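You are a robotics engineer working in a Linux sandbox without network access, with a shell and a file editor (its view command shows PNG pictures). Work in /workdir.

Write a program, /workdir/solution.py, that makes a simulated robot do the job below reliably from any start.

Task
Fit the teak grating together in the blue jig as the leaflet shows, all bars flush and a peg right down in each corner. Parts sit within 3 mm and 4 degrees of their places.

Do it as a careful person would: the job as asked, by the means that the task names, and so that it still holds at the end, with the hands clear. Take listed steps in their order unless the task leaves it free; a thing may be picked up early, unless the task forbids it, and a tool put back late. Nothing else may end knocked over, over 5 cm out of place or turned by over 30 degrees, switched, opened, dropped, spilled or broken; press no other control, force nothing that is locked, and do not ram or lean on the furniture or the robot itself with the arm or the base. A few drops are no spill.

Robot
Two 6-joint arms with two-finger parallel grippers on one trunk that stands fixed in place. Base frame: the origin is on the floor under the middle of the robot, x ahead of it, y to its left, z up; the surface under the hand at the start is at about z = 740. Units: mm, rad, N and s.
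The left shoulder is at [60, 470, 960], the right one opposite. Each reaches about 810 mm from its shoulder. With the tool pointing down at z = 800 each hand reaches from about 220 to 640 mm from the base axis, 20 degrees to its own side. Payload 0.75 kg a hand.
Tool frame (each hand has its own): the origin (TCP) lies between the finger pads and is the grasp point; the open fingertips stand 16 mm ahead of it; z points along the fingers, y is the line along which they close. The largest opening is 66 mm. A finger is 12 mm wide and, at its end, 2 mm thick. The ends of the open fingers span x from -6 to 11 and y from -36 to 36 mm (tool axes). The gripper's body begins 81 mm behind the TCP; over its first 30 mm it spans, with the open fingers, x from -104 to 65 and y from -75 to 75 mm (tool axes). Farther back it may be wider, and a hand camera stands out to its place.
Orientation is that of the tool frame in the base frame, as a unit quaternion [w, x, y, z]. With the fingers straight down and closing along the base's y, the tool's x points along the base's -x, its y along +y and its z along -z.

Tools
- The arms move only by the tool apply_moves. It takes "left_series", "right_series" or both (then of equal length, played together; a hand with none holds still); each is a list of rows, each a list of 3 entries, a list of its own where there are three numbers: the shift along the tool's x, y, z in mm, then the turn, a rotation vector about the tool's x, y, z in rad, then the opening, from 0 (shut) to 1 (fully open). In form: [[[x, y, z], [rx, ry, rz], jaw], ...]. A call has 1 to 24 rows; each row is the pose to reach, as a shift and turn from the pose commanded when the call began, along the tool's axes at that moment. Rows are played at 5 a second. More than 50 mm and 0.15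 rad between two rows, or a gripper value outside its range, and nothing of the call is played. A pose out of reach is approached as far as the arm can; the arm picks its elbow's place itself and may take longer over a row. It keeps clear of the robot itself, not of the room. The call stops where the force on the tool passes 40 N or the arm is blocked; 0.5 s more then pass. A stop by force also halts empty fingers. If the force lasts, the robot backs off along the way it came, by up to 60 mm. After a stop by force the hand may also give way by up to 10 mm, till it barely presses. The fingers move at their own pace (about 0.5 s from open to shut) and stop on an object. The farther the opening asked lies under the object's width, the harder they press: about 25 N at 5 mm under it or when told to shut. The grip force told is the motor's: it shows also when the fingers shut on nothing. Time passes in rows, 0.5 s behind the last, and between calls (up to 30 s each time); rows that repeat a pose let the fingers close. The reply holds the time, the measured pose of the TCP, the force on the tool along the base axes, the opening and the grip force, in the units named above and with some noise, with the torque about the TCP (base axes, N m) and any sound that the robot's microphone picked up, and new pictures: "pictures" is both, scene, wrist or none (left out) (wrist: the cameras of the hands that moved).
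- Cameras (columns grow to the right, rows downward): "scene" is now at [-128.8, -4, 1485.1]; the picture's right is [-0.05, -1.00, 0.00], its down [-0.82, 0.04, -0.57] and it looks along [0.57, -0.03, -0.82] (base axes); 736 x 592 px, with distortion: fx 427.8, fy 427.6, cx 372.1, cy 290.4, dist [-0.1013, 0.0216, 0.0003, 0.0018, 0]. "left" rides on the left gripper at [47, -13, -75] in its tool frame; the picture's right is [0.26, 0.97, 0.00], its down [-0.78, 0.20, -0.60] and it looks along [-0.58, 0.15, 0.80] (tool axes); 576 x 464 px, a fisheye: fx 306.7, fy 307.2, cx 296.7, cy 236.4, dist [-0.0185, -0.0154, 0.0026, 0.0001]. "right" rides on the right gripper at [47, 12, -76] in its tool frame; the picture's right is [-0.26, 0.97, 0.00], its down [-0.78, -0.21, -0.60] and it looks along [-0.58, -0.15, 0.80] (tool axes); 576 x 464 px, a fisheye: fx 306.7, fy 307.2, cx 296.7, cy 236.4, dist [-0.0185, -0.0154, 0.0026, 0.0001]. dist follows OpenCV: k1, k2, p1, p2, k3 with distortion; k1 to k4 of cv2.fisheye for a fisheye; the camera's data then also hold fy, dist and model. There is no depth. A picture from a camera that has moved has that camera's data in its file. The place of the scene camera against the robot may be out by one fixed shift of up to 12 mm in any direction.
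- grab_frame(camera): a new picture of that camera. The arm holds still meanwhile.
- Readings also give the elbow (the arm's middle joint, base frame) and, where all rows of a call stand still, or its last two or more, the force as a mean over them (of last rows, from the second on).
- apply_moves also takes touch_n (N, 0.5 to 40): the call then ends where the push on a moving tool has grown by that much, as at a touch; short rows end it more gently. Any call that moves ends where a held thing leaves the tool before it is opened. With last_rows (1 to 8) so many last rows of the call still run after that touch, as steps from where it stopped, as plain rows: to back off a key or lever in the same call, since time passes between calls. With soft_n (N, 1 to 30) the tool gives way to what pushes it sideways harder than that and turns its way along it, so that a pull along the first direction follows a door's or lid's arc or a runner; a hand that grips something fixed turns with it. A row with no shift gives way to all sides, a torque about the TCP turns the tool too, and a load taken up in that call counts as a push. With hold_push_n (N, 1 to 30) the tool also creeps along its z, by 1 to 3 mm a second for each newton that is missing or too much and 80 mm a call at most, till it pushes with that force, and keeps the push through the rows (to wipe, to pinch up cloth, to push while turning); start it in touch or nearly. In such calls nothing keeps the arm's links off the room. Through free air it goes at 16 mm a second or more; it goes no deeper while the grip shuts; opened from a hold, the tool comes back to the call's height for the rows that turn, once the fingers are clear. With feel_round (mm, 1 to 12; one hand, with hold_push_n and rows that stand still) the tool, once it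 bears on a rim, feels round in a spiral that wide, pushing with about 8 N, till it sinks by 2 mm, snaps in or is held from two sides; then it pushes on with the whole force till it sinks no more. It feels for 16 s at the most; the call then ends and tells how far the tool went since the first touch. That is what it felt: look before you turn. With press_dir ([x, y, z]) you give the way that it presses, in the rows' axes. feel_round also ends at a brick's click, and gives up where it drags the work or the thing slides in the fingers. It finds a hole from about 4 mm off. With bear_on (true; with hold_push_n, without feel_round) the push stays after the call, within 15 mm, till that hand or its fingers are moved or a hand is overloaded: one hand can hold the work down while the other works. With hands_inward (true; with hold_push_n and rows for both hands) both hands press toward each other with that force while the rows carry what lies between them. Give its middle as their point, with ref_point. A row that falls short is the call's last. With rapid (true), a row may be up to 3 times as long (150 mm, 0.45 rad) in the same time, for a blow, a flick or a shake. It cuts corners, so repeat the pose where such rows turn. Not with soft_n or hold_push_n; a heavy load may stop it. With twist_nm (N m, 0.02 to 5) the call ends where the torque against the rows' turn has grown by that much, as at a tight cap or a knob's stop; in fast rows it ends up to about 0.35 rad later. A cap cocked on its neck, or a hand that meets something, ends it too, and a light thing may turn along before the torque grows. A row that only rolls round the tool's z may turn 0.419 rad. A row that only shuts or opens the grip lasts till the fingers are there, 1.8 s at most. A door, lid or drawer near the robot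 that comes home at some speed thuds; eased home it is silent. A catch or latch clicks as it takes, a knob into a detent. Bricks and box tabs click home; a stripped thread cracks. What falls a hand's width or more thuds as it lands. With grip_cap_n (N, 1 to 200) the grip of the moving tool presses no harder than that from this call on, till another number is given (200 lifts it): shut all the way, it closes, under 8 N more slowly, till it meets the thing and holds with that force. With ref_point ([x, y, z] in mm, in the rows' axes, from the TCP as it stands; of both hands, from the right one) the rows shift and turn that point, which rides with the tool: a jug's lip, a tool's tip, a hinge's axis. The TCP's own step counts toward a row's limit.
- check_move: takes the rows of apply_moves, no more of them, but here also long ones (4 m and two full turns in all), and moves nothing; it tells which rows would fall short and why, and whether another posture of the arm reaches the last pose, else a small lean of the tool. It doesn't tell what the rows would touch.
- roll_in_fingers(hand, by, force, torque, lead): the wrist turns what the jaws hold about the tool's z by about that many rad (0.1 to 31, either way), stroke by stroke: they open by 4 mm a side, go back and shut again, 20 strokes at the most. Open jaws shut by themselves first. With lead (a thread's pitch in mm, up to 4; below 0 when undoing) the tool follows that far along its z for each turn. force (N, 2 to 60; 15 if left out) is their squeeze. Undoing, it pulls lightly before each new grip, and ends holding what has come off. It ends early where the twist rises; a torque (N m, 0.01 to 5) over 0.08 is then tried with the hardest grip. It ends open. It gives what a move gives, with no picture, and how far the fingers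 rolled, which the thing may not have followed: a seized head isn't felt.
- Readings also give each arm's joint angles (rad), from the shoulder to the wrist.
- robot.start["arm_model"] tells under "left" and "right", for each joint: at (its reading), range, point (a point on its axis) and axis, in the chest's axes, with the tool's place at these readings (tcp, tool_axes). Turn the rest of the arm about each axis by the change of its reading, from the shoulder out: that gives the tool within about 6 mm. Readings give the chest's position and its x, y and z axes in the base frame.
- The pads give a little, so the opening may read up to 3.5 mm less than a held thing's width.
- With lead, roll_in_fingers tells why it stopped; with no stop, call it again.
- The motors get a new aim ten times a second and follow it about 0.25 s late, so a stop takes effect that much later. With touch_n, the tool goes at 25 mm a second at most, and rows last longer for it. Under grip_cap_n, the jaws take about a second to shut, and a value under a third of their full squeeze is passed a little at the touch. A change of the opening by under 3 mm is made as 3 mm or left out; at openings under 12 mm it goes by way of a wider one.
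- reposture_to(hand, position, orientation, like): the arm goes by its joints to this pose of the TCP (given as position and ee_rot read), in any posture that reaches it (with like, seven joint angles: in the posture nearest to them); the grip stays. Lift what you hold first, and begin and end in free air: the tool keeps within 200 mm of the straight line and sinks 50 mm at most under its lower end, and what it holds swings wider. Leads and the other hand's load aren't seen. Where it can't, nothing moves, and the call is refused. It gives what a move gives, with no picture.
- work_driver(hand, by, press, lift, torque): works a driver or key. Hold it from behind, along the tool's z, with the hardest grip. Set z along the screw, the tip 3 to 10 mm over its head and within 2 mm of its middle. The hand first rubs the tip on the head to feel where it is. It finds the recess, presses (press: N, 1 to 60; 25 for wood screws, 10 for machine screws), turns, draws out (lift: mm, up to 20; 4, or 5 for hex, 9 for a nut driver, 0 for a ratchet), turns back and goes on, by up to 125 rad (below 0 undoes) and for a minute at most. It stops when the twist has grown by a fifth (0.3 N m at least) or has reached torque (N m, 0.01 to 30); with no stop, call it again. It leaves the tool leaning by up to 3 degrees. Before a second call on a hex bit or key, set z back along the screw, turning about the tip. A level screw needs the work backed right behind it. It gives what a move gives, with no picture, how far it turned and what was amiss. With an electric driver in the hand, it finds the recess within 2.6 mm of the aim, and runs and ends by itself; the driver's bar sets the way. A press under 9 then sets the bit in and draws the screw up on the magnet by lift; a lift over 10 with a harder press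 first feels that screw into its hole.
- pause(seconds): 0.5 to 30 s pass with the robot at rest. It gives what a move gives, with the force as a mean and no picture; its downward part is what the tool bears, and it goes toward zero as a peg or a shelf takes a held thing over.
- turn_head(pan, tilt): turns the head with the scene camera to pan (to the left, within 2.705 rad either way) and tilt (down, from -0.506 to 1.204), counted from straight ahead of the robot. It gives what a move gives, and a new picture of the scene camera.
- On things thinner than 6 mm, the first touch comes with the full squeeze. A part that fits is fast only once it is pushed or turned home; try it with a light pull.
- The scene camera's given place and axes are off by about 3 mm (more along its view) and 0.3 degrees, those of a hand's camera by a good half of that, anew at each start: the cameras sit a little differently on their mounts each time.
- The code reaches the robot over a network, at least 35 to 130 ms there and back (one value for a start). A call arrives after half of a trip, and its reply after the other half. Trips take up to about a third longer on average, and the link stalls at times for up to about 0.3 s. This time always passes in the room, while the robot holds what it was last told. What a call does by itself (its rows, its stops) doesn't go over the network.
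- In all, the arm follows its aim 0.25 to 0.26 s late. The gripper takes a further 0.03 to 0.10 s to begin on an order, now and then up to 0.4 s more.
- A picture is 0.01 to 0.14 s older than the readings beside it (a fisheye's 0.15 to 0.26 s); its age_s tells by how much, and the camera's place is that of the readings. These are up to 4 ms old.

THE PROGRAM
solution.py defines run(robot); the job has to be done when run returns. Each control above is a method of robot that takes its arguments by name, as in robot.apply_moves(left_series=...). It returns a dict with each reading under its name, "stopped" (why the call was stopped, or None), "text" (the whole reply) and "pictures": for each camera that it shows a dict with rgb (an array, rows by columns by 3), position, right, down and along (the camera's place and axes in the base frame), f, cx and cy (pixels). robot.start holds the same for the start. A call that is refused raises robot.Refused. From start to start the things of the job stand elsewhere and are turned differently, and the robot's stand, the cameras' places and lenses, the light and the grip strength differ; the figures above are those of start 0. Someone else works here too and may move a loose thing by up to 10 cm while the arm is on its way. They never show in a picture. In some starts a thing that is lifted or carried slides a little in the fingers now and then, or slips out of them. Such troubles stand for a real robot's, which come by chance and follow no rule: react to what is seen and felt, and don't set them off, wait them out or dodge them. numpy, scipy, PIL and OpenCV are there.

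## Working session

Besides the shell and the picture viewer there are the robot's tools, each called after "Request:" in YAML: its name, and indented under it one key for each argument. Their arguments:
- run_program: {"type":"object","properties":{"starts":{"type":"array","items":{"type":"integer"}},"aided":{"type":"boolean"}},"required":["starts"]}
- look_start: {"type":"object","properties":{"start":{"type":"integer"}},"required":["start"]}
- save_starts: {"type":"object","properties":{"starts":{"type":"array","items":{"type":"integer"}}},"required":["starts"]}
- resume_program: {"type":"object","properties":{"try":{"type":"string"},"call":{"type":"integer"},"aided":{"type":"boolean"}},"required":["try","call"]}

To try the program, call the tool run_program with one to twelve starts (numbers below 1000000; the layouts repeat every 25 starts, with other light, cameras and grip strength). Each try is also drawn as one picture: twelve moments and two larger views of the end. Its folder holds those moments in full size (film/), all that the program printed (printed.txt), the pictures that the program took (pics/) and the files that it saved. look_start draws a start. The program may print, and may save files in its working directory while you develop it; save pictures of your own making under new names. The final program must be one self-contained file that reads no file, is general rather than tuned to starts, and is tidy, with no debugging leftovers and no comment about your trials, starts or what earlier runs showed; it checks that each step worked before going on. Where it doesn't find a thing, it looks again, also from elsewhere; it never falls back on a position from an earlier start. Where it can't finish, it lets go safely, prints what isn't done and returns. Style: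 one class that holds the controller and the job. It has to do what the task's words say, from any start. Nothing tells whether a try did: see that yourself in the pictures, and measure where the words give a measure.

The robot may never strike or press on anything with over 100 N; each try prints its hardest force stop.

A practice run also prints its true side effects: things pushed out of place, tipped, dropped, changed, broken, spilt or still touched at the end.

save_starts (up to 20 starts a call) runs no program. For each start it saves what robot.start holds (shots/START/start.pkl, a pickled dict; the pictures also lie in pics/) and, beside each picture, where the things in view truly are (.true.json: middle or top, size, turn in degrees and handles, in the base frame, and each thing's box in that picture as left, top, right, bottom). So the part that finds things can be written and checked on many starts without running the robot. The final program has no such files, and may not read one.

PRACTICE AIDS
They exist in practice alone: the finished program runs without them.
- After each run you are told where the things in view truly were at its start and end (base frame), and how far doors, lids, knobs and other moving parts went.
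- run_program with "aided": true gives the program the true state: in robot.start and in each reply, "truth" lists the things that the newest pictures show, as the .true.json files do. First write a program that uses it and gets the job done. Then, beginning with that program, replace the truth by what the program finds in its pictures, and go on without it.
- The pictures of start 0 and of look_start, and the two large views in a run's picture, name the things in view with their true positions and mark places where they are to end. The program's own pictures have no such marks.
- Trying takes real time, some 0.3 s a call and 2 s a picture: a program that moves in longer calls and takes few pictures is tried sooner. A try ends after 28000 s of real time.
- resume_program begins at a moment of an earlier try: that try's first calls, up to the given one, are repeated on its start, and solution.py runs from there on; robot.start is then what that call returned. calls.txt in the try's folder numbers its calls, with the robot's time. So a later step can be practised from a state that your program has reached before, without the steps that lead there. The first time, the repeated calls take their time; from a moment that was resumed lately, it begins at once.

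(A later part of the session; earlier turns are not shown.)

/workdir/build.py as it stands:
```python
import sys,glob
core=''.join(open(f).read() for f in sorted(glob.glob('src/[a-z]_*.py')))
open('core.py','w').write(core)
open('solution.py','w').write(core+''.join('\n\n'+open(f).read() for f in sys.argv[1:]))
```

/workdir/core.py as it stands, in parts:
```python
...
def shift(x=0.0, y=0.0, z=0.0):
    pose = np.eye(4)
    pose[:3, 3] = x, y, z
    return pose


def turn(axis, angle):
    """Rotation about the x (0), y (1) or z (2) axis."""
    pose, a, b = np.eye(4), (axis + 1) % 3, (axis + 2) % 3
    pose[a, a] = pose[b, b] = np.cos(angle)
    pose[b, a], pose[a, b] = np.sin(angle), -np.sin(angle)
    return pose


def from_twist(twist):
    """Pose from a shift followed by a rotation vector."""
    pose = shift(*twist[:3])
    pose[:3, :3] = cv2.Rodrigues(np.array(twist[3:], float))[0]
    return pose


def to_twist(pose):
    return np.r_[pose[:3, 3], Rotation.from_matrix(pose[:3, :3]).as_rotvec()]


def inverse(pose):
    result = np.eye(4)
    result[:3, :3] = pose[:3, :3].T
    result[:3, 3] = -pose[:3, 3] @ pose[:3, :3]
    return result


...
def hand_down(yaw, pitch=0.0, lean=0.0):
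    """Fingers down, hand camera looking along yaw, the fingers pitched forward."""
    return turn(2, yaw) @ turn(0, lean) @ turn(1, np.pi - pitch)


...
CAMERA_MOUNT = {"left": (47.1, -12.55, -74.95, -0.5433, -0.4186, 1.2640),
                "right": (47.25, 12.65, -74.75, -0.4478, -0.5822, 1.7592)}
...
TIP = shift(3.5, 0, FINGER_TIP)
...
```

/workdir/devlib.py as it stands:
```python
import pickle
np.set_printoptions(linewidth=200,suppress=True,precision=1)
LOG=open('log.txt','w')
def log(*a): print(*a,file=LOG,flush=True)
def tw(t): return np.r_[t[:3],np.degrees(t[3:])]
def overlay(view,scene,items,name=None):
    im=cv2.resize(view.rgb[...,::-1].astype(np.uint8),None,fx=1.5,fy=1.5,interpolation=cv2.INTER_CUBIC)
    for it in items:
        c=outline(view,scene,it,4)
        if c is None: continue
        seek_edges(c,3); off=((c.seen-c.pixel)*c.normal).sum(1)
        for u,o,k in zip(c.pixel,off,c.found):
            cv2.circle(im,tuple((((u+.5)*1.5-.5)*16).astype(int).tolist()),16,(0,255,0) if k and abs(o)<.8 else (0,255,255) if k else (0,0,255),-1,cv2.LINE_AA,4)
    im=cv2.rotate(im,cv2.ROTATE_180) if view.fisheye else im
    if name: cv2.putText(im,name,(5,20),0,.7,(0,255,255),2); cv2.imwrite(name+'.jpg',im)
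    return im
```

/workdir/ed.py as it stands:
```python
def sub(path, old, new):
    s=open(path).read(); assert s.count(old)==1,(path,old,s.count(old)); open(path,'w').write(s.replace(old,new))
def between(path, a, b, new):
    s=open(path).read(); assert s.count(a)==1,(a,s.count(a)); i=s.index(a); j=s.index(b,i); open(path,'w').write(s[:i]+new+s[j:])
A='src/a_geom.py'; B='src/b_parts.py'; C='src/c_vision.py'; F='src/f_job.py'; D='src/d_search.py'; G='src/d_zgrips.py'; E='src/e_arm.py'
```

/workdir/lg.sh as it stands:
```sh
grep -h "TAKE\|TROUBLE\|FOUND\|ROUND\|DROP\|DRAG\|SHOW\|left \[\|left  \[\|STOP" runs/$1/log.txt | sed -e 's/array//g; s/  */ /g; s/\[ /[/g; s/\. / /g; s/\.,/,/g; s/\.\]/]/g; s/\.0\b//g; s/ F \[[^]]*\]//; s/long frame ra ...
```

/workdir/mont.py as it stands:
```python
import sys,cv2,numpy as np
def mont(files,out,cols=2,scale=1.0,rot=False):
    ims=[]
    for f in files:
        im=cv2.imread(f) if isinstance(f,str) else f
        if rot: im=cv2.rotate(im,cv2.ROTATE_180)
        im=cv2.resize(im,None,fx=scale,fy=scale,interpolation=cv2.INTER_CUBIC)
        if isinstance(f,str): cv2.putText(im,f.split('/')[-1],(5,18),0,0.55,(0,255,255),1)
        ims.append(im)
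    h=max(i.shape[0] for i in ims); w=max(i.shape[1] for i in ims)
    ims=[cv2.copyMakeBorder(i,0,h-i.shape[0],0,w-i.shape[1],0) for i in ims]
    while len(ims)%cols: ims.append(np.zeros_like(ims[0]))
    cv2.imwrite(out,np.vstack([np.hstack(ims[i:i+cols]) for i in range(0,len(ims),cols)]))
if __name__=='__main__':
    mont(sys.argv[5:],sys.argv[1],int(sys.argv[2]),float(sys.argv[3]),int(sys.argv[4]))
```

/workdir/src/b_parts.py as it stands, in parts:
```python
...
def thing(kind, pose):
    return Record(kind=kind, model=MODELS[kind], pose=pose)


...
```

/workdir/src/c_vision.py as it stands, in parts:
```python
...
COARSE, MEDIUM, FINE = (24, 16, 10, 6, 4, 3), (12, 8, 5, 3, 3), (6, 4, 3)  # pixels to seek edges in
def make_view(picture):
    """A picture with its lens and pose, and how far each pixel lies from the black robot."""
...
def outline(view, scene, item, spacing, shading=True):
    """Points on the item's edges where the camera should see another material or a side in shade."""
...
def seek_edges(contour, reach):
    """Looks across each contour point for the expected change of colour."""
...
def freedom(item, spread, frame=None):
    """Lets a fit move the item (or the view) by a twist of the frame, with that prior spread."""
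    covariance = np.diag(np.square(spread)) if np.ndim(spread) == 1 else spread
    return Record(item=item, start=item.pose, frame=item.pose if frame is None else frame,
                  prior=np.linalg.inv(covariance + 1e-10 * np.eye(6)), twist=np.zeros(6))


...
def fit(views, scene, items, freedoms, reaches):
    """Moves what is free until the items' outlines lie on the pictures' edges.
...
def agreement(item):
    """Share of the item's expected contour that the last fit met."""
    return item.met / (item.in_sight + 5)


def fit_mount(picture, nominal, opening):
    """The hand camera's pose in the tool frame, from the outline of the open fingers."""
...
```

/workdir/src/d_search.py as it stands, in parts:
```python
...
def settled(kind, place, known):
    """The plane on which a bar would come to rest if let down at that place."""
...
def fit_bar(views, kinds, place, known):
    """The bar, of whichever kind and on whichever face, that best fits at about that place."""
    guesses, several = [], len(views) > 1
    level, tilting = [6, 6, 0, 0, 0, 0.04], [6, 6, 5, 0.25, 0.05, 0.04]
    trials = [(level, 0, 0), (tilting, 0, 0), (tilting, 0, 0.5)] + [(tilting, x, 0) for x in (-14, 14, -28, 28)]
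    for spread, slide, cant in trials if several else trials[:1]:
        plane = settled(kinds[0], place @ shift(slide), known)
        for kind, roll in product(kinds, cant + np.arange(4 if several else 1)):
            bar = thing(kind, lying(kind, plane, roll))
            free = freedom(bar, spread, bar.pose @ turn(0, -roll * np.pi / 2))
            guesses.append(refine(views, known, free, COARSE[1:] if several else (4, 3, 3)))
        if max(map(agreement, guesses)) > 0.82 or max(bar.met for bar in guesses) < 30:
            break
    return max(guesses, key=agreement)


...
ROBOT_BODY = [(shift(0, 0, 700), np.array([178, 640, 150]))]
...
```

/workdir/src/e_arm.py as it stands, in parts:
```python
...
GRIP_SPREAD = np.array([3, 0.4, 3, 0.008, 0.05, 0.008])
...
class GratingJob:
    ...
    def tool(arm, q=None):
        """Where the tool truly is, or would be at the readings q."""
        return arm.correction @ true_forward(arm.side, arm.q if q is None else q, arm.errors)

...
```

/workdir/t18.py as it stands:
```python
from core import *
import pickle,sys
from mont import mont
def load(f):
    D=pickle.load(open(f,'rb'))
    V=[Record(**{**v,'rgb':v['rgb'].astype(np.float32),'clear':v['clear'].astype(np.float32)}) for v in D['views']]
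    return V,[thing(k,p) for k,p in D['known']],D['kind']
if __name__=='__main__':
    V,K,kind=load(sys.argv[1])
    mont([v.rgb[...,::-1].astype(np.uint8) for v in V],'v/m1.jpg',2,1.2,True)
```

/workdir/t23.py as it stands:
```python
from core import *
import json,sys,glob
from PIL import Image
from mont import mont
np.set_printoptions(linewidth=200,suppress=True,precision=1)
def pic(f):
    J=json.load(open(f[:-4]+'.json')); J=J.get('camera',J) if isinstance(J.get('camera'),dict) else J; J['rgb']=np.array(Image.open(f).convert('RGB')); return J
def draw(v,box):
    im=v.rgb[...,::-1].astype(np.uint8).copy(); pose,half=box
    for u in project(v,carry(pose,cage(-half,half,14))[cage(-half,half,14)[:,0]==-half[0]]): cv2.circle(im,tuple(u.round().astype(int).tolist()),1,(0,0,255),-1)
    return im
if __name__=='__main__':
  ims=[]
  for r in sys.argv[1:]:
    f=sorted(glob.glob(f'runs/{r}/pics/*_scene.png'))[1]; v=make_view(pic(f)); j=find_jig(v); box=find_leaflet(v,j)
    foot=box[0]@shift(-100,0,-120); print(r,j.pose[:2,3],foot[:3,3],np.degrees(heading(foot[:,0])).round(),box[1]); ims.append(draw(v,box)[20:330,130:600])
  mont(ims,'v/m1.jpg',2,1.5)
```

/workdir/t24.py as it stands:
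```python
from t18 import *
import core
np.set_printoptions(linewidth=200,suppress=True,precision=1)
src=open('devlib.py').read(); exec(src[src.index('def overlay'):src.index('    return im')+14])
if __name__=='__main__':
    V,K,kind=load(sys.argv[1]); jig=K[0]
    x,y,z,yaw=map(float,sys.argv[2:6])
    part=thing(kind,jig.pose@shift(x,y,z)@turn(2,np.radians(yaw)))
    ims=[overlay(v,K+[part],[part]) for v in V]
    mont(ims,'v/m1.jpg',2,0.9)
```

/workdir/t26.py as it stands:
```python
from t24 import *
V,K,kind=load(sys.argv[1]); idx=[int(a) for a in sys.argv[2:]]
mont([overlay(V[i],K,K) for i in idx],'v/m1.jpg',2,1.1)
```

```bash
cd /workdir; python - <<'E'
from ed import *
sub(D,'''    trials = [(level, 0, 0), (tilting, 0, 0), (tilting, 0, 0.5)] + [(tilting, x, 0) for x in (-14, 14, -28, 28)]
    for spread, slide, cant in trials if several else trials[:1]:
        plane = settled(kinds[0], place @ shift(slide), known)
''','''    trials = [(level, 0, 0, 0)] + [(tilting, 0, sink, cant) for sink in (0, 8) for cant in (0, 0.5)]
    trials += [(tilting, slide, 0, 0) for slide in (-14, 14, -28, 28)]
    for spread, slide, sink, cant in trials if several else trials[:1]:
        plane = shift(z=-sink) @ settled(kinds[0], place @ shift(slide), known)
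''')
E
python build.py; OMP_NUM_THREADS=1 python t27.py runs/026_start25/round{19,21,22}.pkl runs/026_start34/round9.pkl; for s in 0 2 5 9; do python t11.py 1 0 $s 2>&1 | tail -3 | cut -c1-250; done
```

```text
25/19 cs z/tilt [(767.0, 35)] [ok 0.93/219] 13s
25/21 cs z/tilt [(767.0, 35)] [ok 0.92/118] 22s
25/22 cs z/tilt [(767.0, 35)] [ok 0.90/111] 9s
34/9 cs z/tilt [(771.0, 67)] [] 8s
0 [516. -58.] 25s L100/0.05(9)>R96/0.45(4) L L L | R50/0.05(6)>L50/0.05(2) R R R R R46/0.45l0.18(8) | L R L R
2 [575.  -5.] 28s Lt100/0.80(11) L Lt100/0.45(9) L | R48/0.25(7)>L50/0.05(2) R R50/0.05(7)>L48/0.25(3) R R FAIL | L R L R
5 [520.  42.] 31s Lt100/0.45(9) L L L | R50/0.05(6)>L50/0.05(2) R50/0.05l0.18(5) R50/0.05(6)>L50/0.05(2) R50/0.05(5)>L50/0.05(1) R R | L R L R
9 [528.  42.] 36s Lt100/0.45(9) L L L | R50/0.05(6)>L50/0.05(2) R R50/0.05(6)>L50/0.05(2) R50/0.05(5)>L50/0.05(1) R R48/0.25l0.33(11) | L R L L
```

```bash
cd /workdir
python build.py devlib.py devrun.py
```

```text
(no output)
```

Request:
run_program:
  starts: [50,51,52,53,54,55]

```text
start 50: the program ran to its end; ended at 1013 s after 403 calls; force stops 0; side effects: none; picture: runs/028_start50/film.png
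truly, at the start (base frame, mm): long frame rail middle [544.0, 458.0, 750.0], turned 178.0 degrees; long bearer middle [620.0, 349.0, 750.0], turned 20.0 degrees; long bearer middle [367.0, 254.0, 750.0], turned 80.0 degrees; long frame rail middle [566.0, 219.0, 750.0], turned 5.0 degrees; short frame rail middle [406.0, -381.0, 750.0], turned -91.0 degrees; cross slat middle [330.0, -278.0, 750.0], turned -89.0 degrees; cross slat middle [462.0, -420.0, 750.0], turned -93.0 degrees; cross slat middle [514.0, -415.0, 750.0], turned -90.0 degrees; cross slat middle [752.0, -430.0, 750.0], turned -46.0 degrees; short frame rail middle [573.0, -386.0, 750.0], turned -85.0 degrees; oak peg middle [348.0, 15.0, 755.0], turned -90.0 degrees; oak peg middle [381.0, -53.0, 755.0], turned -30.0 degrees; oak peg middle [326.0, -124.0, 755.0], turned 51.0 degrees; oak peg middle [486.0, -279.0, 755.0], turned 47.0 degrees
truly, at the end (base frame, mm): long frame rail middle [596.0, -60.0, 762.0], turned 90.0 degrees; long bearer middle [490.0, -60.0, 762.0], turned -90.0 degrees; long bearer middle [540.0, -60.0, 762.0], turned 90.0 degrees; long frame rail middle [434.0, -60.0, 762.0], turned -90.0 degrees; short frame rail middle [515.0, 71.0, 762.0], turned 0.0 degrees; cross slat middle [515.0, -85.0, 762.0], turned 0.0 degrees; cross slat middle [515.0, -35.0, 762.0], turned -180.0 degrees; cross slat middle [515.0, 15.0, 762.0], turned -180.0 degrees; cross slat middle [435.0, -23.0, 782.0], turned 90.0 degrees; short frame rail middle [515.0, -191.0, 762.0], turned -180.0 degrees; oak peg middle [348.0, 15.0, 755.0], turned -90.0 degrees; oak peg middle [381.0, -53.0, 755.0], turned -30.0 degrees; oak peg middle [326.0, -124.0, 755.0], turned 51.0 degrees; oak peg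 middle [486.0, -279.0, 755.0], turned 47.0 degrees; grating leaflet middle [776.0, -81.0, 873.0], turned -83.0 degrees
cross slat: it would not go down
gave up
legs 12 seats 23 troubles 1 fitted 9

start 51: the program ran to its end; ended at 1046 s after 413 calls; force stops 0; side effects: none; picture: runs/028_start51/film.png
truly, at the start (base frame, mm): long frame rail middle [448.0, 233.0, 750.0], turned 1.0 degrees; long bearer middle [495.0, 97.0, 750.0], turned 4.0 degrees; long bearer middle [525.0, 356.0, 750.0], turned 32.0 degrees; long frame rail middle [445.0, 177.0, 750.0], turned -2.0 degrees; short frame rail middle [379.0, -463.0, 750.0], turned -96.0 degrees; cross slat middle [277.0, -472.0, 750.0], turned -80.0 degrees; cross slat middle [464.0, -442.0, 750.0], turned 75.0 degrees; cross slat middle [626.0, -448.0, 750.0], turned -88.0 degrees; cross slat middle [577.0, -469.0, 750.0], turned 85.0 degrees; short frame rail middle [685.0, -346.0, 750.0], turned 97.0 degrees; oak peg middle [283.0, 28.0, 755.0], turned 175.0 degrees; oak peg middle [334.0, -57.0, 745.0], turned -90.0 degrees; oak peg middle [258.0, -52.0, 755.0], turned 150.0 degrees; oak peg middle [324.0, -239.0, 755.0], turned -44.0 degrees
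truly, at the end (base frame, mm): long frame rail middle [546.0, -110.0, 762.0], turned -90.0 degrees; long bearer middle [490.0, -110.0, 762.0], turned -90.0 degrees; long bearer middle [440.0, -110.0, 762.0], turned -90.0 degrees; long frame rail middle [384.0, -110.0, 762.0], turned -90.0 degrees; short frame rail middle [464.0, 21.0, 762.0], turned 180.0 degrees; cross slat middle [465.0, -185.0, 762.0], turned 180.0 degrees; cross slat middle [465.0, -35.0, 762.0], turned 0.0 degrees; cross slat middle [465.0, -135.0, 762.0], turned 0.0 degrees; cross slat middle [465.0, -85.0, 762.0], turned 0.0 degrees; short frame rail middle [464.0, -241.0, 762.0], turned 0.0 degrees; oak peg middle [546.0, 21.0, 767.0], turned -124.0 degrees; oak peg middle [384.0, -241.0, 767.0], turned -155.0 degrees; oak peg middle [383.0, 22.0, 767.0], turned -135.0 degrees
The grating is together.
legs 16 seats 19 troubles 0 fitted 14

start 52: the program ran to its end; ended at 1213 s after 503 calls; force stops 0; side effects: none; picture: runs/028_start52/film.png
truly, at the start (base frame, mm): long frame rail middle [584.0, 338.0, 750.0], turned -5.0 degrees; long bearer middle [527.0, 207.0, 750.0], turned -5.0 degrees; long bearer middle [581.0, 469.0, 750.0], turned -13.0 degrees; long frame rail middle [550.0, 280.0, 750.0], turned 0.0 degrees; short frame rail middle [438.0, -300.0, 750.0], turned -89.0 degrees; cross slat middle [377.0, -147.0, 750.0], turned 94.0 degrees; cross slat middle [520.0, -304.0, 750.0], turned 84.0 degrees; cross slat middle [375.0, -439.0, 750.0], turned 88.0 degrees; cross slat middle [718.0, -204.0, 750.0], turned 105.0 degrees; short frame rail middle [602.0, -357.0, 750.0], turned -102.0 degrees; oak peg middle [434.0, 115.0, 755.0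], turned -166.0 degrees; oak peg middle [371.0, -4.0, 755.0], turned -138.0 degrees; oak peg middle [430.0, -117.0, 755.0], turned -39.0 degrees; oak peg middle [415.0, -174.0, 755.0], turned -52.0 degrees
truly, at the end (base frame, mm): long frame rail middle [646.0, -10.0, 762.0], turned -90.0 degrees; long bearer middle [540.0, -10.0, 762.0], turned -90.0 degrees; long bearer middle [590.0, -10.0, 762.0], turned -90.0 degrees; long frame rail middle [484.0, -10.0, 762.0], turned -90.0 degrees; short frame rail middle [564.0, -141.0, 762.0], turned -180.0 degrees; cross slat middle [565.0, 65.0, 762.0], turned -180.0 degrees; cross slat middle [565.0, 15.0, 762.0], turned 0.0 degrees; cross slat middle [565.0, -35.0, 762.0], turned 0.0 degrees; cross slat middle [565.0, -85.0, 762.0], turned -180.0 degrees; short frame rail middle [564.0, 121.0, 762.0], turned 0.0 degrees; oak peg middle [484.0, 121.0, 767.0], turned -165.0 degrees; oak peg middle [646.0, -141.0, 767.0], turned -98.0 degrees; oak peg middle [483.0, -141.0, 767.0], turned -55.0 degrees
cross slat: no grip could take it, so it was slid aside
cross slat: no grip could take it, so it was slid aside
peg: it does not lie as it was put
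The grating is together.
legs 16 seats 23 troubles 1 fitted 14

start 53: the program ran to its end; ended at 973 s after 397 calls; force stops 0; side effects: none; picture: runs/028_start53/film.png
truly, at the start (base frame, mm): long frame rail middle [457.0, 453.0, 750.0], turned 1.0 degrees; long bearer middle [546.0, 146.0, 750.0], turned -1.0 degrees; long bearer middle [511.0, 350.0, 750.0], turned 5.0 degrees; long frame rail middle [566.0, 265.0, 750.0], turned -174.0 degrees; short frame rail middle [389.0, -354.0, 750.0], turned -87.0 degrees; cross slat middle [314.0, -240.0, 750.0], turned 87.0 degrees; cross slat middle [460.0, -419.0, 750.0], turned -100.0 degrees; cross slat middle [573.0, -408.0, 750.0], turned -76.0 degrees; cross slat middle [569.0, -267.0, 750.0], turned 177.0 degrees; short frame rail middle [709.0, -373.0, 750.0], turned -91.0 degrees; oak peg middle [359.0, 120.0, 755.0], turned -103.0 degrees; oak peg middle [331.0, 118.0, 755.0], turned -148.0 degrees; oak peg middle [306.0, -83.0, 755.0], turned 89.0 degrees; oak peg middle [384.0, -128.0, 755.0], turned 78.0 degrees
truly, at the end (base frame, mm): long frame rail middle [434.0, -60.0, 762.0], turned -90.0 degrees; long bearer middle [540.0, -60.0, 762.0], turned -90.0 degrees; long bearer middle [490.0, -60.0, 762.0], turned -90.0 degrees; long frame rail middle [596.0, -60.0, 762.0], turned 90.0 degrees; short frame rail middle [514.0, 71.0, 762.0], turned 0.0 degrees; cross slat middle [515.0, -135.0, 762.0], turned -180.0 degrees; cross slat middle [515.0, -85.0, 762.0], turned 180.0 degrees; cross slat middle [515.0, 15.0, 762.0], turned 0.0 degrees; cross slat middle [515.0, -35.0, 762.0], turned -180.0 degrees; short frame rail middle [515.0, -191.0, 762.0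], turned -180.0 degrees; oak peg middle [435.0, -192.0, 767.0], turned -76.0 degrees; oak peg middle [434.0, 71.0, 767.0], turned -128.0 degrees; oak peg middle [596.0, -191.0, 767.0], turned 61.0 degrees
The grating is together.
legs 16 seats 16 troubles 0 fitted 14

start 54: the program ran to its end; ended at 1105 s after 430 calls; force stops 0; side effects: none; picture: runs/028_start54/film.png
truly, at the start (base frame, mm): long frame rail middle [681.0, 466.0, 750.0], turned 162.0 degrees; long bearer middle [549.0, 215.0, 750.0], turned -1.0 degrees; long bearer middle [591.0, 176.0, 750.0], turned 178.0 degrees; long frame rail middle [510.0, 276.0, 750.0], turned -4.0 degrees; short frame rail middle [452.0, -360.0, 750.0], turned -88.0 degrees; cross slat middle [401.0, -241.0, 750.0], turned -88.0 degrees; cross slat middle [522.0, -313.0, 750.0], turned -85.0 degrees; cross slat middle [743.0, -321.0, 750.0], turned -87.0 degrees; cross slat middle [641.0, -387.0, 750.0], turned -98.0 degrees; short frame rail middle [579.0, -415.0, 750.0], turned -85.0 degrees; oak peg middle [372.0, 129.0, 755.0], turned -129.0 degrees; oak peg middle [444.0, 9.0, 755.0], turned 6.0 degrees; oak peg middle [358.0, 43.0, 755.0], turned -168.0 degrees; oak peg middle [369.0, -15.0, 755.0], turned 159.0 degrees
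truly, at the end (base frame, mm): long frame rail middle [646.0, -10.0, 762.0], turned 90.0 degrees; long bearer middle [540.0, -10.0, 762.0], turned -90.0 degrees; long bearer middle [590.0, -10.0, 762.0], turned 90.0 degrees; long frame rail middle [484.0, -10.0, 762.0], turned -90.0 degrees; short frame rail middle [564.0, -141.0, 762.0], turned -180.0 degrees; cross slat middle [565.0, 65.0, 762.0], turned 0.0 degrees; cross slat middle [565.0, 15.0, 762.0], turned -180.0 degrees; cross slat middle [565.0, -85.0, 762.0], turned -180.0 degrees; cross slat middle [565.0, -35.0, 762.0], turned -180.0 degrees; short frame rail middle [564.0, 121.0, 762.0], turned 180.0 degrees; oak peg middle [645.0, -141.0, 767.0], turned -161.0 degrees; oak peg middle [483.0, 121.0, 767.0], turned -173.0 degrees
cross slat: it is not where it was
cross slat: no grip could take it, so it was slid aside
peg: it does not lie as it was put
The grating is together.
legs 17 seats 18 troubles 2 fitted 14

start 55: the program ran to its end; ended at 1144 s after 368 calls; force stops 0; side effects: none; picture: runs/028_start55/film.png
truly, at the start (base frame, mm): long frame rail middle [506.0, 384.0, 750.0], turned 0.0 degrees; long bearer middle [568.0, 249.0, 750.0], turned -169.0 degrees; long bearer middle [554.0, 474.0, 750.0], turned -19.0 degrees; long frame rail middle [499.0, 327.0, 750.0], turned 0.0 degrees; short frame rail middle [398.0, -297.0, 750.0], turned -93.0 degrees; cross slat middle [343.0, -243.0, 750.0], turned -95.0 degrees; cross slat middle [457.0, -261.0, 750.0], turned -90.0 degrees; cross slat middle [555.0, -371.0, 750.0], turned -73.0 degrees; cross slat middle [580.0, -228.0, 750.0], turned 8.0 degrees; short frame rail middle [654.0, -391.0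, 750.0], turned -81.0 degrees; oak peg middle [358.0, 149.0, 755.0], turned 42.0 degrees; oak peg middle [328.0, 78.0, 755.0], turned 13.0 degrees; oak peg middle [304.0, 127.0, 755.0], turned 162.0 degrees; oak peg middle [375.0, -33.0, 755.0], turned 128.0 degrees
truly, at the end (base frame, mm): long frame rail middle [434.0, 40.0, 762.0], turned -90.0 degrees; long bearer middle [540.0, 40.0, 762.0], turned 90.0 degrees; long bearer middle [490.0, 40.0, 762.0], turned -90.0 degrees; long frame rail middle [596.0, 40.0, 762.0], turned 90.0 degrees; short frame rail middle [607.0, 322.0, 750.0], turned -15.0 degrees; cross slat middle [343.0, -243.0, 750.0], turned -95.0 degrees; cross slat middle [457.0, -261.0, 750.0], turned -90.0 degrees; cross slat middle [555.0, -371.0, 750.0], turned -73.0 degrees; cross slat middle [580.0, -228.0, 750.0], turned 8.0 degrees; short frame rail middle [654.0, -391.0, 750.0], turned -81.0 degrees; oak peg middle [358.0, 149.0, 755.0], turned 42.0 degrees; oak peg middle [328.0, 78.0, 755.0], turned 13.0 degrees; oak peg middle [304.0, 127.0, 755.0], turned 162.0 degrees; oak peg middle [375.0, -33.0, 755.0], turned 128.0 degrees
long bearer: it is not where it was
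long bearer: it slipped out of the fingers
short frame rail: it slipped out of the fingers
short frame rail: no grip could take it, so it was slid aside
short frame rail: no grip could take it, so it was slid aside
short frame rail: no grip could take it, so it was slid aside
short frame rail: no grip could take it, so it was slid aside
short frame rail: no grip could take it, so it was slid aside
short frame rail: no grip could take it, so it was slid aside
short frame rail: no grip could take it, so it was slid aside
short frame rail: no grip could take it, so it was slid aside
short frame rail: no grip could take it, so it was slid aside
short frame rail: no grip could take it, so it was slid aside
short frame rail: no grip could take it, so it was slid aside
Not fitted: short frame rail, short frame rail, cross slat, cross slat, cross slat, cross slat, peg, peg, peg, peg
legs 9 seats 6 troubles 3 fitted 4
```

```bash
cd /workdir; sed -n '/^TAKE 9/,$p' runs/028_start50/log.txt | sed -e 's/  */ /g; s/\[ /[/g; s/\. / /g' | cut -c1-135 | awk 'NR<48 || /TROUBLE|ROUND|FOUND|SEARCH|SHOW/'
```

```text
TAKE 9 cross slat [761 -430 750.] roll 0 right final cost 8.3 at [-45.5 0 1.2] pitch 0.45 w 18.0 lean 0.18 call 289 t703
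 l097 t710 cam [0.5 0.8 -0.1 0.1 0.1 0 ] jig 0/0 part 310/322 
 l098 t712 cam [0.1 0.1 0.3 0 0 -0 ] jig 0/0 part 418/437 
 aim 1.5 [4.4 1 1 ] h 7.4
 l099 t719 cam [0 0 0 0 0 0.] jig 0/0 part 438/478 [-1.5 -0.1 -1.8 0.4 -0.6 0.1]
 took opening 17.3 [-2.9 -0.1 -2.8 0.4 -0.7 0.1]
 l100 t724 cam [0.5 -0.4 -0.1 0.2 0.2 0.1] jig 103/132 part 307/363 [-2.4 0.3 0.2 0.2 0.9 0.3]
 aim 2.0 [0.6 0.6] h 4.4
 l101 t726 cam [0 0 0.4 0 0.1 0 ] jig 69/131 part 266/299 [-0.2 0 -0 0 0.1 0 ]
 aim 1.0 [0.9 0.9] h 8.1
 aimed [2.1 -0.2 17.5 2.2 -0 18.7] F [-1 -1 8.]
 lower [-0.5 -0.4 10.1 -0.6 -0.5 10.1] F [-1 0 8.]
 push [0.4 -0.5 9.4 0.3 -0.5 10.8] F [-0 1 16.]
 l102 t731 cam [-0.5 0.2 0.3 0 -0.1 0.1] jig 117/135 part 210/235 [-0.8 0.3 -0.7 0.1 1.6 -0.1]
 down [0.6 -0.2 11.5 0.9 0.2 8.7] F [-0 1 16.]
 aim 2.0 [2.5 1.1 1.1] h 3.2
 l103 t736 cam [0 -0 -0.2 0 0 -0.1] jig 102/115 part 263/292 [-0.1 -0 0.2 0 -0.1 0.1]
 aim 1.0 [1.2 0.8 0.8] h 5.0
 aimed [0.5 0.9 14.9 0.4 0.8 15.1] F [-5 -2 -1.]
 lower [-0.2 0.6 11.4 -0.2 0.6 11.3] F [-6 -3 8.]
 push [1 0.2 9.7 1.3 0.6 12.2] F [-1 1 15.]
 l104 t742 cam [-0.4 -0.2 0.2 -0 -0 0.1] jig 102/137 part 194/223 [-1.4 -0 0.2 0.1 1.9 0.3]
 down [1.8 -0.5 11.4 1.8 -0.5 8.6] F [-1 1 15.]
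SHOW
 l105 t749 cam [0 0 0 0 0 0.] jig 102/137 part 322/485 [1.3 -0.3 0.3 -0.1 -1.4 -0.3]
 l106 t755 cam [0.1 0 0.3 0.1 0.1 0.1] jig 94/146 part 296/336 [-1.1 -0.1 0.9 0.2 0.9 0.2]
 aim 2.0 [0.7 0.7] h 5.3
 l107 t757 cam [-0.1 -0.1 0 0.1 0.1 0 ] jig 96/110 part 279/308 [-0.2 0 -0.1 0 0.1 -0 ]
 aim 1.0 [1.2 1 1 ] h 4.3
 aimed [1.8 0.1 13.9 1.2 -0.7 14.7] F [1 1 -1.]
 lower [0.4 -0.3 10.1 -0.1 -1 10.2] F [-1 0 6.]
 push [1.5 -0.7 9.1 1.2 -1 11.9] F [-0 1 14.]
 l108 t764 cam [-0.4 -0.2 0.1 0 0.1 0.1] jig 96/144 part 170/205 [-0.2 0.2 -0.8 0.1 1.7 -0 ]
 down [1 -0.4 11 0.9 -0.5 8.6] F [-0 1 14.]
 aim 2.0 [3.5 0.3 0.3] h 7.3
 l109 t768 cam [0.4 0.1 -0.2 -0 -0 0 ] jig 91/109 part 291/324 [0.1 -0 0.3 -0 -0.1 0 ]
 aim 1.0 [1.8 1.1] h 1.7
 aimed [1.6 0.3 11.8 0.9 -0.6 11.5] F [6 1 -6.]
 lower [1.1 -0.3 10.3 0.6 -1.1 10.1] F [-1 0 7.]
 push [1.9 -0.3 9.3 2 -0.2 12 ] F [-1 1 15.]
 l110 t778 cam [-0.5 -0.2 0.2 -0 -0 -0.2] jig 97/141 part 152/191 [0.5 -0 -1 -0 1.7 -0 ]
 down [0.7 0.3 10.9 0.6 0.2 8.9] F [-1 1 15.]
 aim 2.0 [1 1.] h 6.9
 l111 t781 cam [0.5 -0.1 -0.3 0.1 -0 -0 ] jig 86/111 part 258/292 [0.2 -0 0.4 0.1 -0.3 0.1]
 aim 1.0 [0.3 0.3] h 3.5
 aimed [-0.7 0 12.9 -0.6 0.2 14.2] F [1 1 4.]
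 lower [-0.8 0.1 9.7 -0.7 0.3 11.1] F [-1 0 7.]
SHOW
TROUBLE it would not go down at [519.3 -136.1 785.1] call 364
SEARCH cross slat [439.2 -20.7] missing 1
ROUND 1 [439.2 -20.7] []
ROUND 2 [450.3 -19.2] []
ROUND 3 [322.8 -19.2] []
ROUND 4 [577.8 -19.2] []
ROUND 5 [450.3 -185.9] []
```

```bash
cd /workdir; bash lg.sh 028_start55 170 | tail -42 | head -24;  for s in 52 54; do bash lg.sh 028_start$s 170 | grep -A30 "TAKE 10"; done
```

```text
TAKE 4 SR [400.6 -291.7 750 ] roll 0 right STAGE cost 6.2 at [-49.5 0 0.6] pitch 0.05 w 30 lean 0 call 130 t379
 left [-0 0.9 -0.3 -0.2 1.1 -0.5] 396/409 dist 1.5
TAKE 4 SR [438.3 7.4 781.6] roll 0 left final cost 1.6 at [-49.5 0 0.6] pitch 0.05 w 30 lean 0.01 call 153 t431
 !!STOP stopped in row 8 (left hand): the held thing left the tool; the comman 449.4 call 161
TROUBLE it slipped out of the fingers at [479.3 59.4 827.6] call 162
ROUND 3 [479.3 59.4] []
FOUND [(([468, 60, 770]), ([0 , 0.8, 0.6]), '396/447')]
DRAG SR [467.7 59.9 769.8] left [-0.1 60 0 ] pitch 0.2 cost -7.4 call 171
ROUND 4 [467.8 120.3] []
FOUND [(([468, 60, 770]), ([0 , 0.8, 0.7]), '355/405')]
DRAG SR [467.9 60 769.6] left [-0.7 60 0 ] pitch 0.2 cost -7.3 call 185
ROUND 5 [467.3 120.2] []
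FOUND [(([468, 60, 770]), ([0 , 0.8, 0.7]), '365/401')]
DRAG SR [468.1 60.4 769.8] left [-0.7 60 0 ] pitch 0.2 cost -7.3 call 199
ROUND 6 [467.3 120.3] []
FOUND [(([468, 60, 770]), ([0 , 0.8, 0.7]), '351/392')]
DRAG SR [468 60.4 769.8] left [-0.7 60 0 ] pitch 0.2 cost -7.3 call 213
ROUND 7 [467.3 120.3] []
FOUND [(([468, 61, 770]), ([0 , 0.8, 0.7]), '366/400')]
DRAG SR [468 60.5 769.8] left [-0.7 60 0 ] pitch 0.2 cost -7.4 call 227
ROUND 8 [467.3 120.5] []
FOUND [(([468, 62, 770]), ([0 , 0.8, 0.7]), '359/395')]
DRAG SR [468.2 61.7 769.7] left [-0.6 60 0 ] pitch 0.2 cost -7.3 call 241
ROUND 9 [467.5 121.8] []
TAKE 10 peg [379.1 -2.4 755 ] roll 0 left final cost 1.5 at [0 0 6] pitch 0.5 w 10 lean -0 call 366 t910
SHOW
 left [-0.1 -0.2 -0.1] 31/36 dist 0.2
TAKE 11 peg [437.2 -115.2 755 ] roll 0 right final cost 1.6 at [0 0 6] pitch 0.5 w 10 lean -0 call 410 t1005
 left [0.3 0.1 0.1] 32/38 dist 0.3
TAKE 12 peg [443.5 117 755 ] roll 0 left final cost 0 at [0 0 6] pitch 0.2 w 10 lean -0 call 441 t1074
 left [-0.2 0.1 0.1] 36/39 dist 0.3
TAKE 13 peg [423.8 -171.9 755 ] roll 0 right final cost 0.1 at [0 0 6] pitch 0.2 w 10 lean -0 call 464 t1126
 left [-0.7 0.2 0.1] 25/37 dist 0.8
TROUBLE it does not lie as it was put at [491.1 -140.1 767.1] call 492
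ROUND 3 [491.1 -140.1] []
FOUND [(([491, -140, 767]), ([0, -0, 1]), '48/57')]
TAKE 10 peg [451 0.8 755 ] roll 0 left final cost 1.4 at [0 0 6] pitch 0.5 w 10 lean 0 call 333 t868
 left [0.2 0.1 0.3] 29/37 dist 0.4
TROUBLE it does not lie as it was put at [653.9 111.7 767.3] call 354
ROUND 3 [653.9 111.7] []
FOUND [(([654, 112, 767]), ([0, -0, 1]), '50/54')]
TAKE 11 peg [379.4 121.5 755 ] roll 0 right final cost 1.2 at [0 0 6] pitch 0.5 w 10 lean 0 call 362 t951
 left [0.1 0 -0 ] 31/36 dist 0.2
TAKE 12 peg [375.2 -24.5 755 ] roll 0 left final cost 0.1 at [0 0 6] pitch 0.2 w 10 lean -0 call 383 t1005
 left [-0.4 -0.4 -0 ] 35/37 dist 0.6
TAKE 13 peg [365.4 35.2 755 ] roll 0 right final cost 0.1 at [0 0 6] pitch 0.2 w 10 lean 0 call 404 t1054
 left [-0.4 0.2 0 ] 34/36 dist 0.5
```

```bash
cd /workdir; python mont.py v/m1.jpg 3 0.78 0 runs/028_start50/l{099,101,102,105,108,110}.jpg
```

```text
(no output)
```

View /workdir/v/m1.jpg

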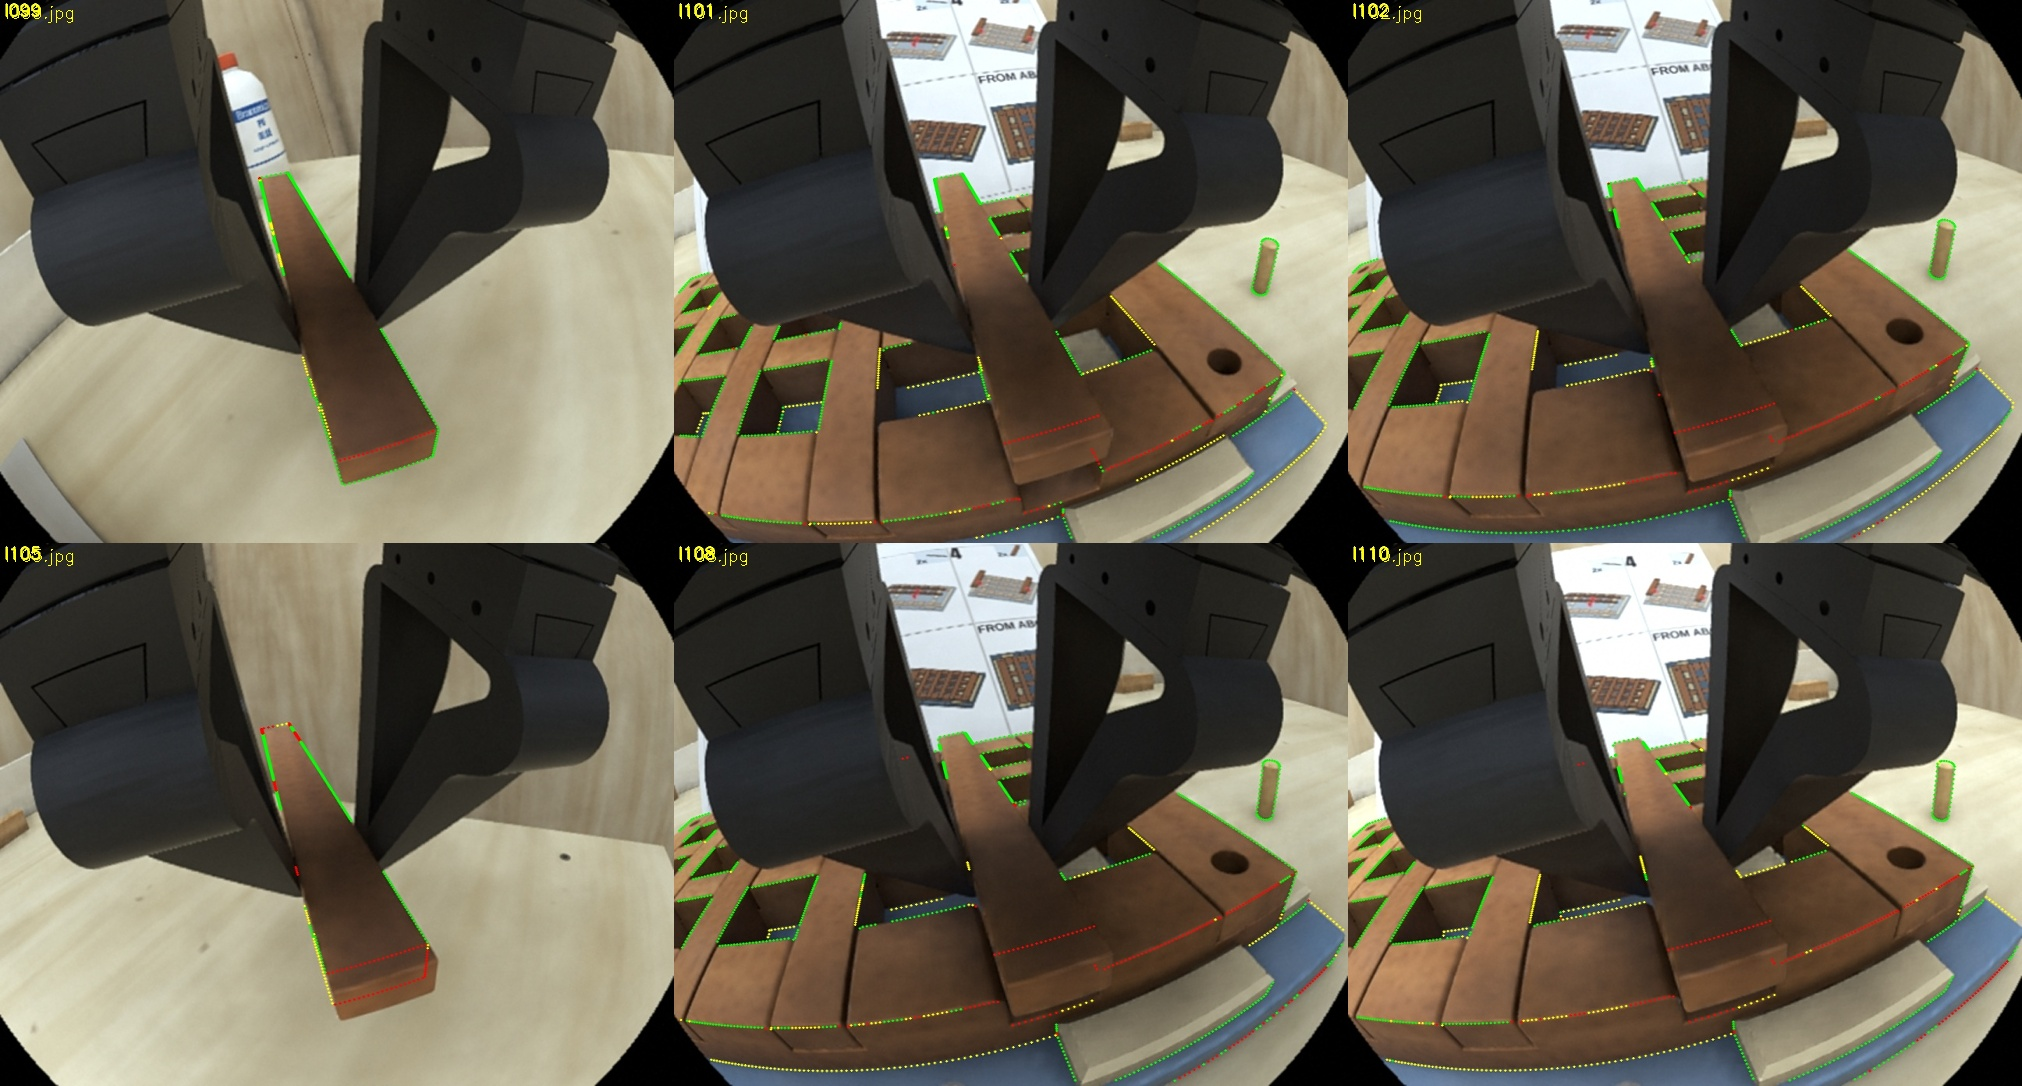

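```bash
cd /workdir; cat > t28.py <<'E'
from t23 import *
from t24 import overlay
import time
def setup(run,n,name,kind,offset,pitch):
    first=pic(f'runs/{run}/pics/000_{name}.png') if glob.glob(f'runs/{run}/pics/000_{name}.png') else None
    mount=fit_mount(first,from_twist(CAMERA_MOUNT[name]),65.9)[0]
    v=make_view(pic(f'runs/{run}/pics/{n}_{name}.png')); tool=v.pose@inverse(mount)
    hold=shift(10*pitch-offset,0,.5+1.5*pitch)@hand_down(0,pitch)@inverse(TIP)
    return v,tool,thing(kind,tool@inverse(hold))
if __name__=='__main__':
    fs=sorted(glob.glob('runs/028_start50/pics/*_right.png'))
    for f in fs[-75:]:
        p=pic(f)
        if abs(p['position'][1]+470)<60 and p['position'][0]<500: print(f,p['position'])
E
python t28.py; ls runs/028_start50/pics | head -4
```

```text
runs/028_start50/pics/358_right.png [402.5, -466.3, 864.7]
runs/028_start50/pics/382_right.png [409.5, -471.4, 858.2]
000_left.json
000_left.png
000_right.json
000_right.png
```

```bash
cd /workdir; cat > t29.py <<'E'
from t28 import *
v,tool,part=setup('028_start50',358,'right','cross slat',50,.45); p0=part.pose
ims=[]
for slide in (0,-4,-8,-12,-16,-20):
  for reaches in (COARSE,MEDIUM):
    part.pose=tool@TIP@shift(slide,0,-2)@turn(1,0.05)@inverse(tool@TIP)@p0; t=time.time()
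    fit([v],[part],[part],[freedom(part,GRIP_SPREAD,tool@TIP)],reaches)
    d=to_twist(inverse(p0)@part.pose@shift(-45)@inverse(shift(-45)))
    print(slide,len(reaches),to_twist(shift(45)@inverse(p0)@part.pose@shift(-45))*[1,1,1,57,57,57],part.met,part.in_sight,f'{agreement(part):.2f} {time.time()-t:.2f}s')
  if slide in (0,-16): ims.append(overlay(v,[part],[part])[150:650,200:600])
mont(ims,'v/m1.jpg',2,1.6)
E
python t29.py
```

```text
0 6 [ 1.6 -0.   4.4 -0.4  1.8 -0.4] 378 488 0.77 0.04s
0 5 [ 1.6 -0.   4.4 -0.4  1.8 -0.4] 379 495 0.76 0.03s
-4 6 [ 1.7 -0.   4.4 -0.3  1.8 -0.3] 377 486 0.77 0.04s
-4 5 [ 1.7 -0.   4.4 -0.4  1.8 -0.3] 379 492 0.76 0.03s
-8 6 [ 5.1 -0.1  4.2 -0.2  1.7 -0.3] 317 468 0.67 0.03s
-8 5 [ 5.4 -0.   4.3 -0.3  1.7 -0.3] 320 474 0.67 0.03s
-12 6 [ 9.5 -0.1  4.2 -0.2  1.7 -0.3] 298 458 0.64 0.03s
-12 5 [ 9.5 -0.   4.2 -0.3  1.8 -0.4] 304 467 0.64 0.03s
-16 6 [12.5 -0.   4.2 -0.3  1.8 -0.4] 285 451 0.62 0.03s
-16 5 [12.2 -0.   4.2 -0.3  1.9 -0.4] 286 452 0.63 0.03s
-20 6 [16.5 -0.   4.1 -0.3  1.9 -0.4] 268 427 0.62 0.03s
-20 5 [16.3 -0.   4.1 -0.3  1.9 -0.4] 264 419 0.62 0.03s
```

View /workdir/v/m1.jpg

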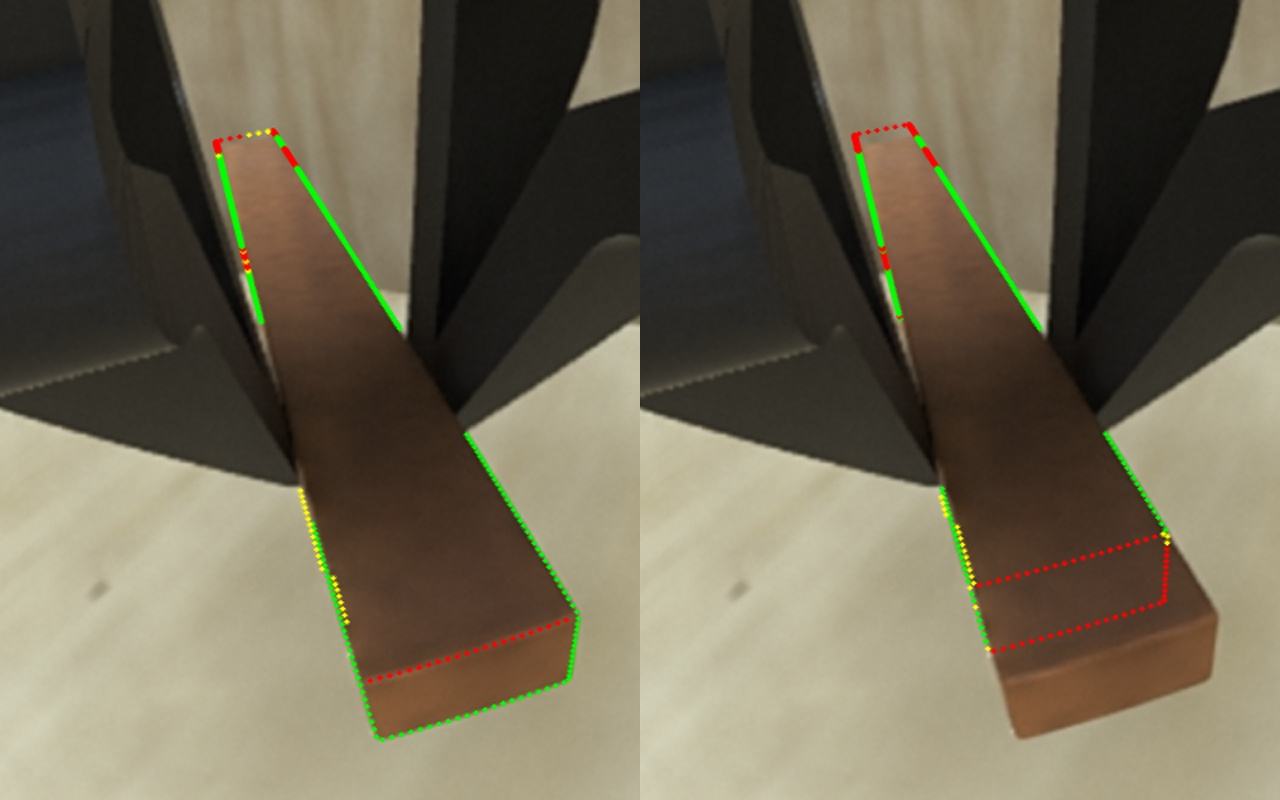

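```bash
cd /workdir; cat > t29.py <<'E'
from t28 import *
v,tool,part=setup('028_start50',358,'right','cross slat',50,.45); p0=part.pose
part.pose=tool@TIP@shift(-8,0,-2)@turn(1,0.05)@inverse(tool@TIP)@p0
free=freedom(part,GRIP_SPREAD,tool@TIP)
for reach in COARSE:
    c=outline(v,[part],part,6,reach<=12); seek_edges(c,reach); off=((c.seen-c.pixel)*c.normal).sum(1)
    for name,m in (('near',c.local[:,0]<-95.9),('far',c.local[:,0]>95.9),('teeth',(abs(c.local[:,0])<95.9)&(c.local[:,2]<1))):
        print(reach,name,np.where(c.found,off,99)[m].round().astype(int)[:24])
    free.twist=to_twist(inverse(free.frame)@part.pose@inverse(free.start)@free.frame)
    fit([v],[part],[part],[free],(reach,))
    print(to_twist(shift(45)@inverse(p0)@part.pose@shift(-45))*[1,1,1,57,57,57])
E
python t29.py
```

```text
24 near [22 22 22 22 22 22 22 22 22 21 21 21 21 21 -5 -2  1  4  7  9 10 10]
24 far [99 99 -2 -2 99]
24 teeth [ 1  1  1  1  1  1  1  1  1  1  1  0  1  1  1  1  1  1  1  0  0  0  1 -1]
[ 5.4 -0.   4.4 -0.   1.4 -0.1]
16 near [14 14 14 14 14 14 14 14 14 13 13 13 13  1  4  7  8  8  8  9  9]
16 far [99 99 -5 -4 99]
16 teeth [ 1  1  0  0  0  0  0  0  0  0  0  0  0  0  1  1  0  0  0  0  0  0 -1 -1]
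[ 4.7 -0.   4.3 -0.   1.3 -0.1]
10 near [99 99 99 99 99 99 99 99 99 99 99 99 99 99 99 99 99 99 99 99 99 99 99 99]
10 far [99 99 -5 -5 99]
10 teeth [ 1  1  0  0  0  0  0  0  0  0  0  0  0  0  0  1  0  0  0  0  0  0 -1 -1]
[ 4.7 -0.1  4.2 -0.1  1.6 -0.3]
6 near [99 99 99 99 99 99 99 99 99 99 99 99 99 99 99 99 99 99 99 99 99 99 99 99]
6 far [99 99 -4 -3 99]
6 teeth [ 0  0  0  0  0  0  0  0  0  0  0  0  0  0  0  0  0  0  0  0  0  0 -1 -1]
[ 6.  -0.   4.2 -0.1  1.6 -0.3]
4 near [99 99 99 99 99 99 99 99 99 99 99 99 99 99 99 99 99 99 99 99 99 99 99 99]
4 far [99 99 -4 -4 99]
4 teeth [ 0  0  0  0  0  0  0  0  0  0  0  0  0  0  0  0  0  0  0  0  0  0 -1 -2]
[ 5.5 -0.1  4.2 -0.2  1.7 -0.3]
3 near [99 99 99 99 99 99 99 99 99 99 99 99 99 99 99 99 99 99 99 99 99 99 99 99]
3 far [99 99 99 99 99]
3 teeth [ 0  0  0  0  0  0  0  0  0  0  0  0  0  0  1  1  0  0  0  0  0  0 -1 -1]
[ 5.1 -0.1  4.2 -0.2  1.7 -0.3]
```

```bash
cd /workdir; for r in runs/0{19,20,21,22,23,24,25,26,28}*; do awk -v r=$r '/^TAKE/{n++; t=$2" "$3" "$4; match($0,/t[0-9]+$/); t0=substr($0,RSTART+1)} /took opening/{took=1} /^TAKE/{took=0} /slipped/{print r, "leg",n,t,"took",took,substr($0,index($0,"at [")) }' $r/log.txt 2>/dev/null; done | cut -c6-130; python t18.py runs/028_start55/round3.pkl; python mont.py v/m2.jpg 1 0.8 0 v/m1.jpg
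```

```text
022_start27 leg 14 9 cross slat took 0 at [ 718.2 -206.1  781.2] call 358
022_start28 leg 12 9 cross slat took 0 at [ 313.5 -237.8  787.3] call 255
022_start30 leg 11 6 cross slat took 1 at [515.2 121.  793.8] call 207
022_start32 leg 7 4 short frame took 0 at [627.7 464.4 785.9] call 143
026_start25 leg 7 3 long bearer took 1 at [336.1 207.7 760.1] call 194
026_start26 leg 8 3 long bearer took 1 at [474.6 -71.  790.8] call 170
026_start26 leg 10 4 short frame took 1 at [ 496.2 -363.1  806.5] call 215
028_start55 leg 4 2 long bearer took 0 at [637.1 331.7 785.1] call 74
028_start55 leg 8 4 short frame took 1 at [479.3  59.4 827.6] call 162
```

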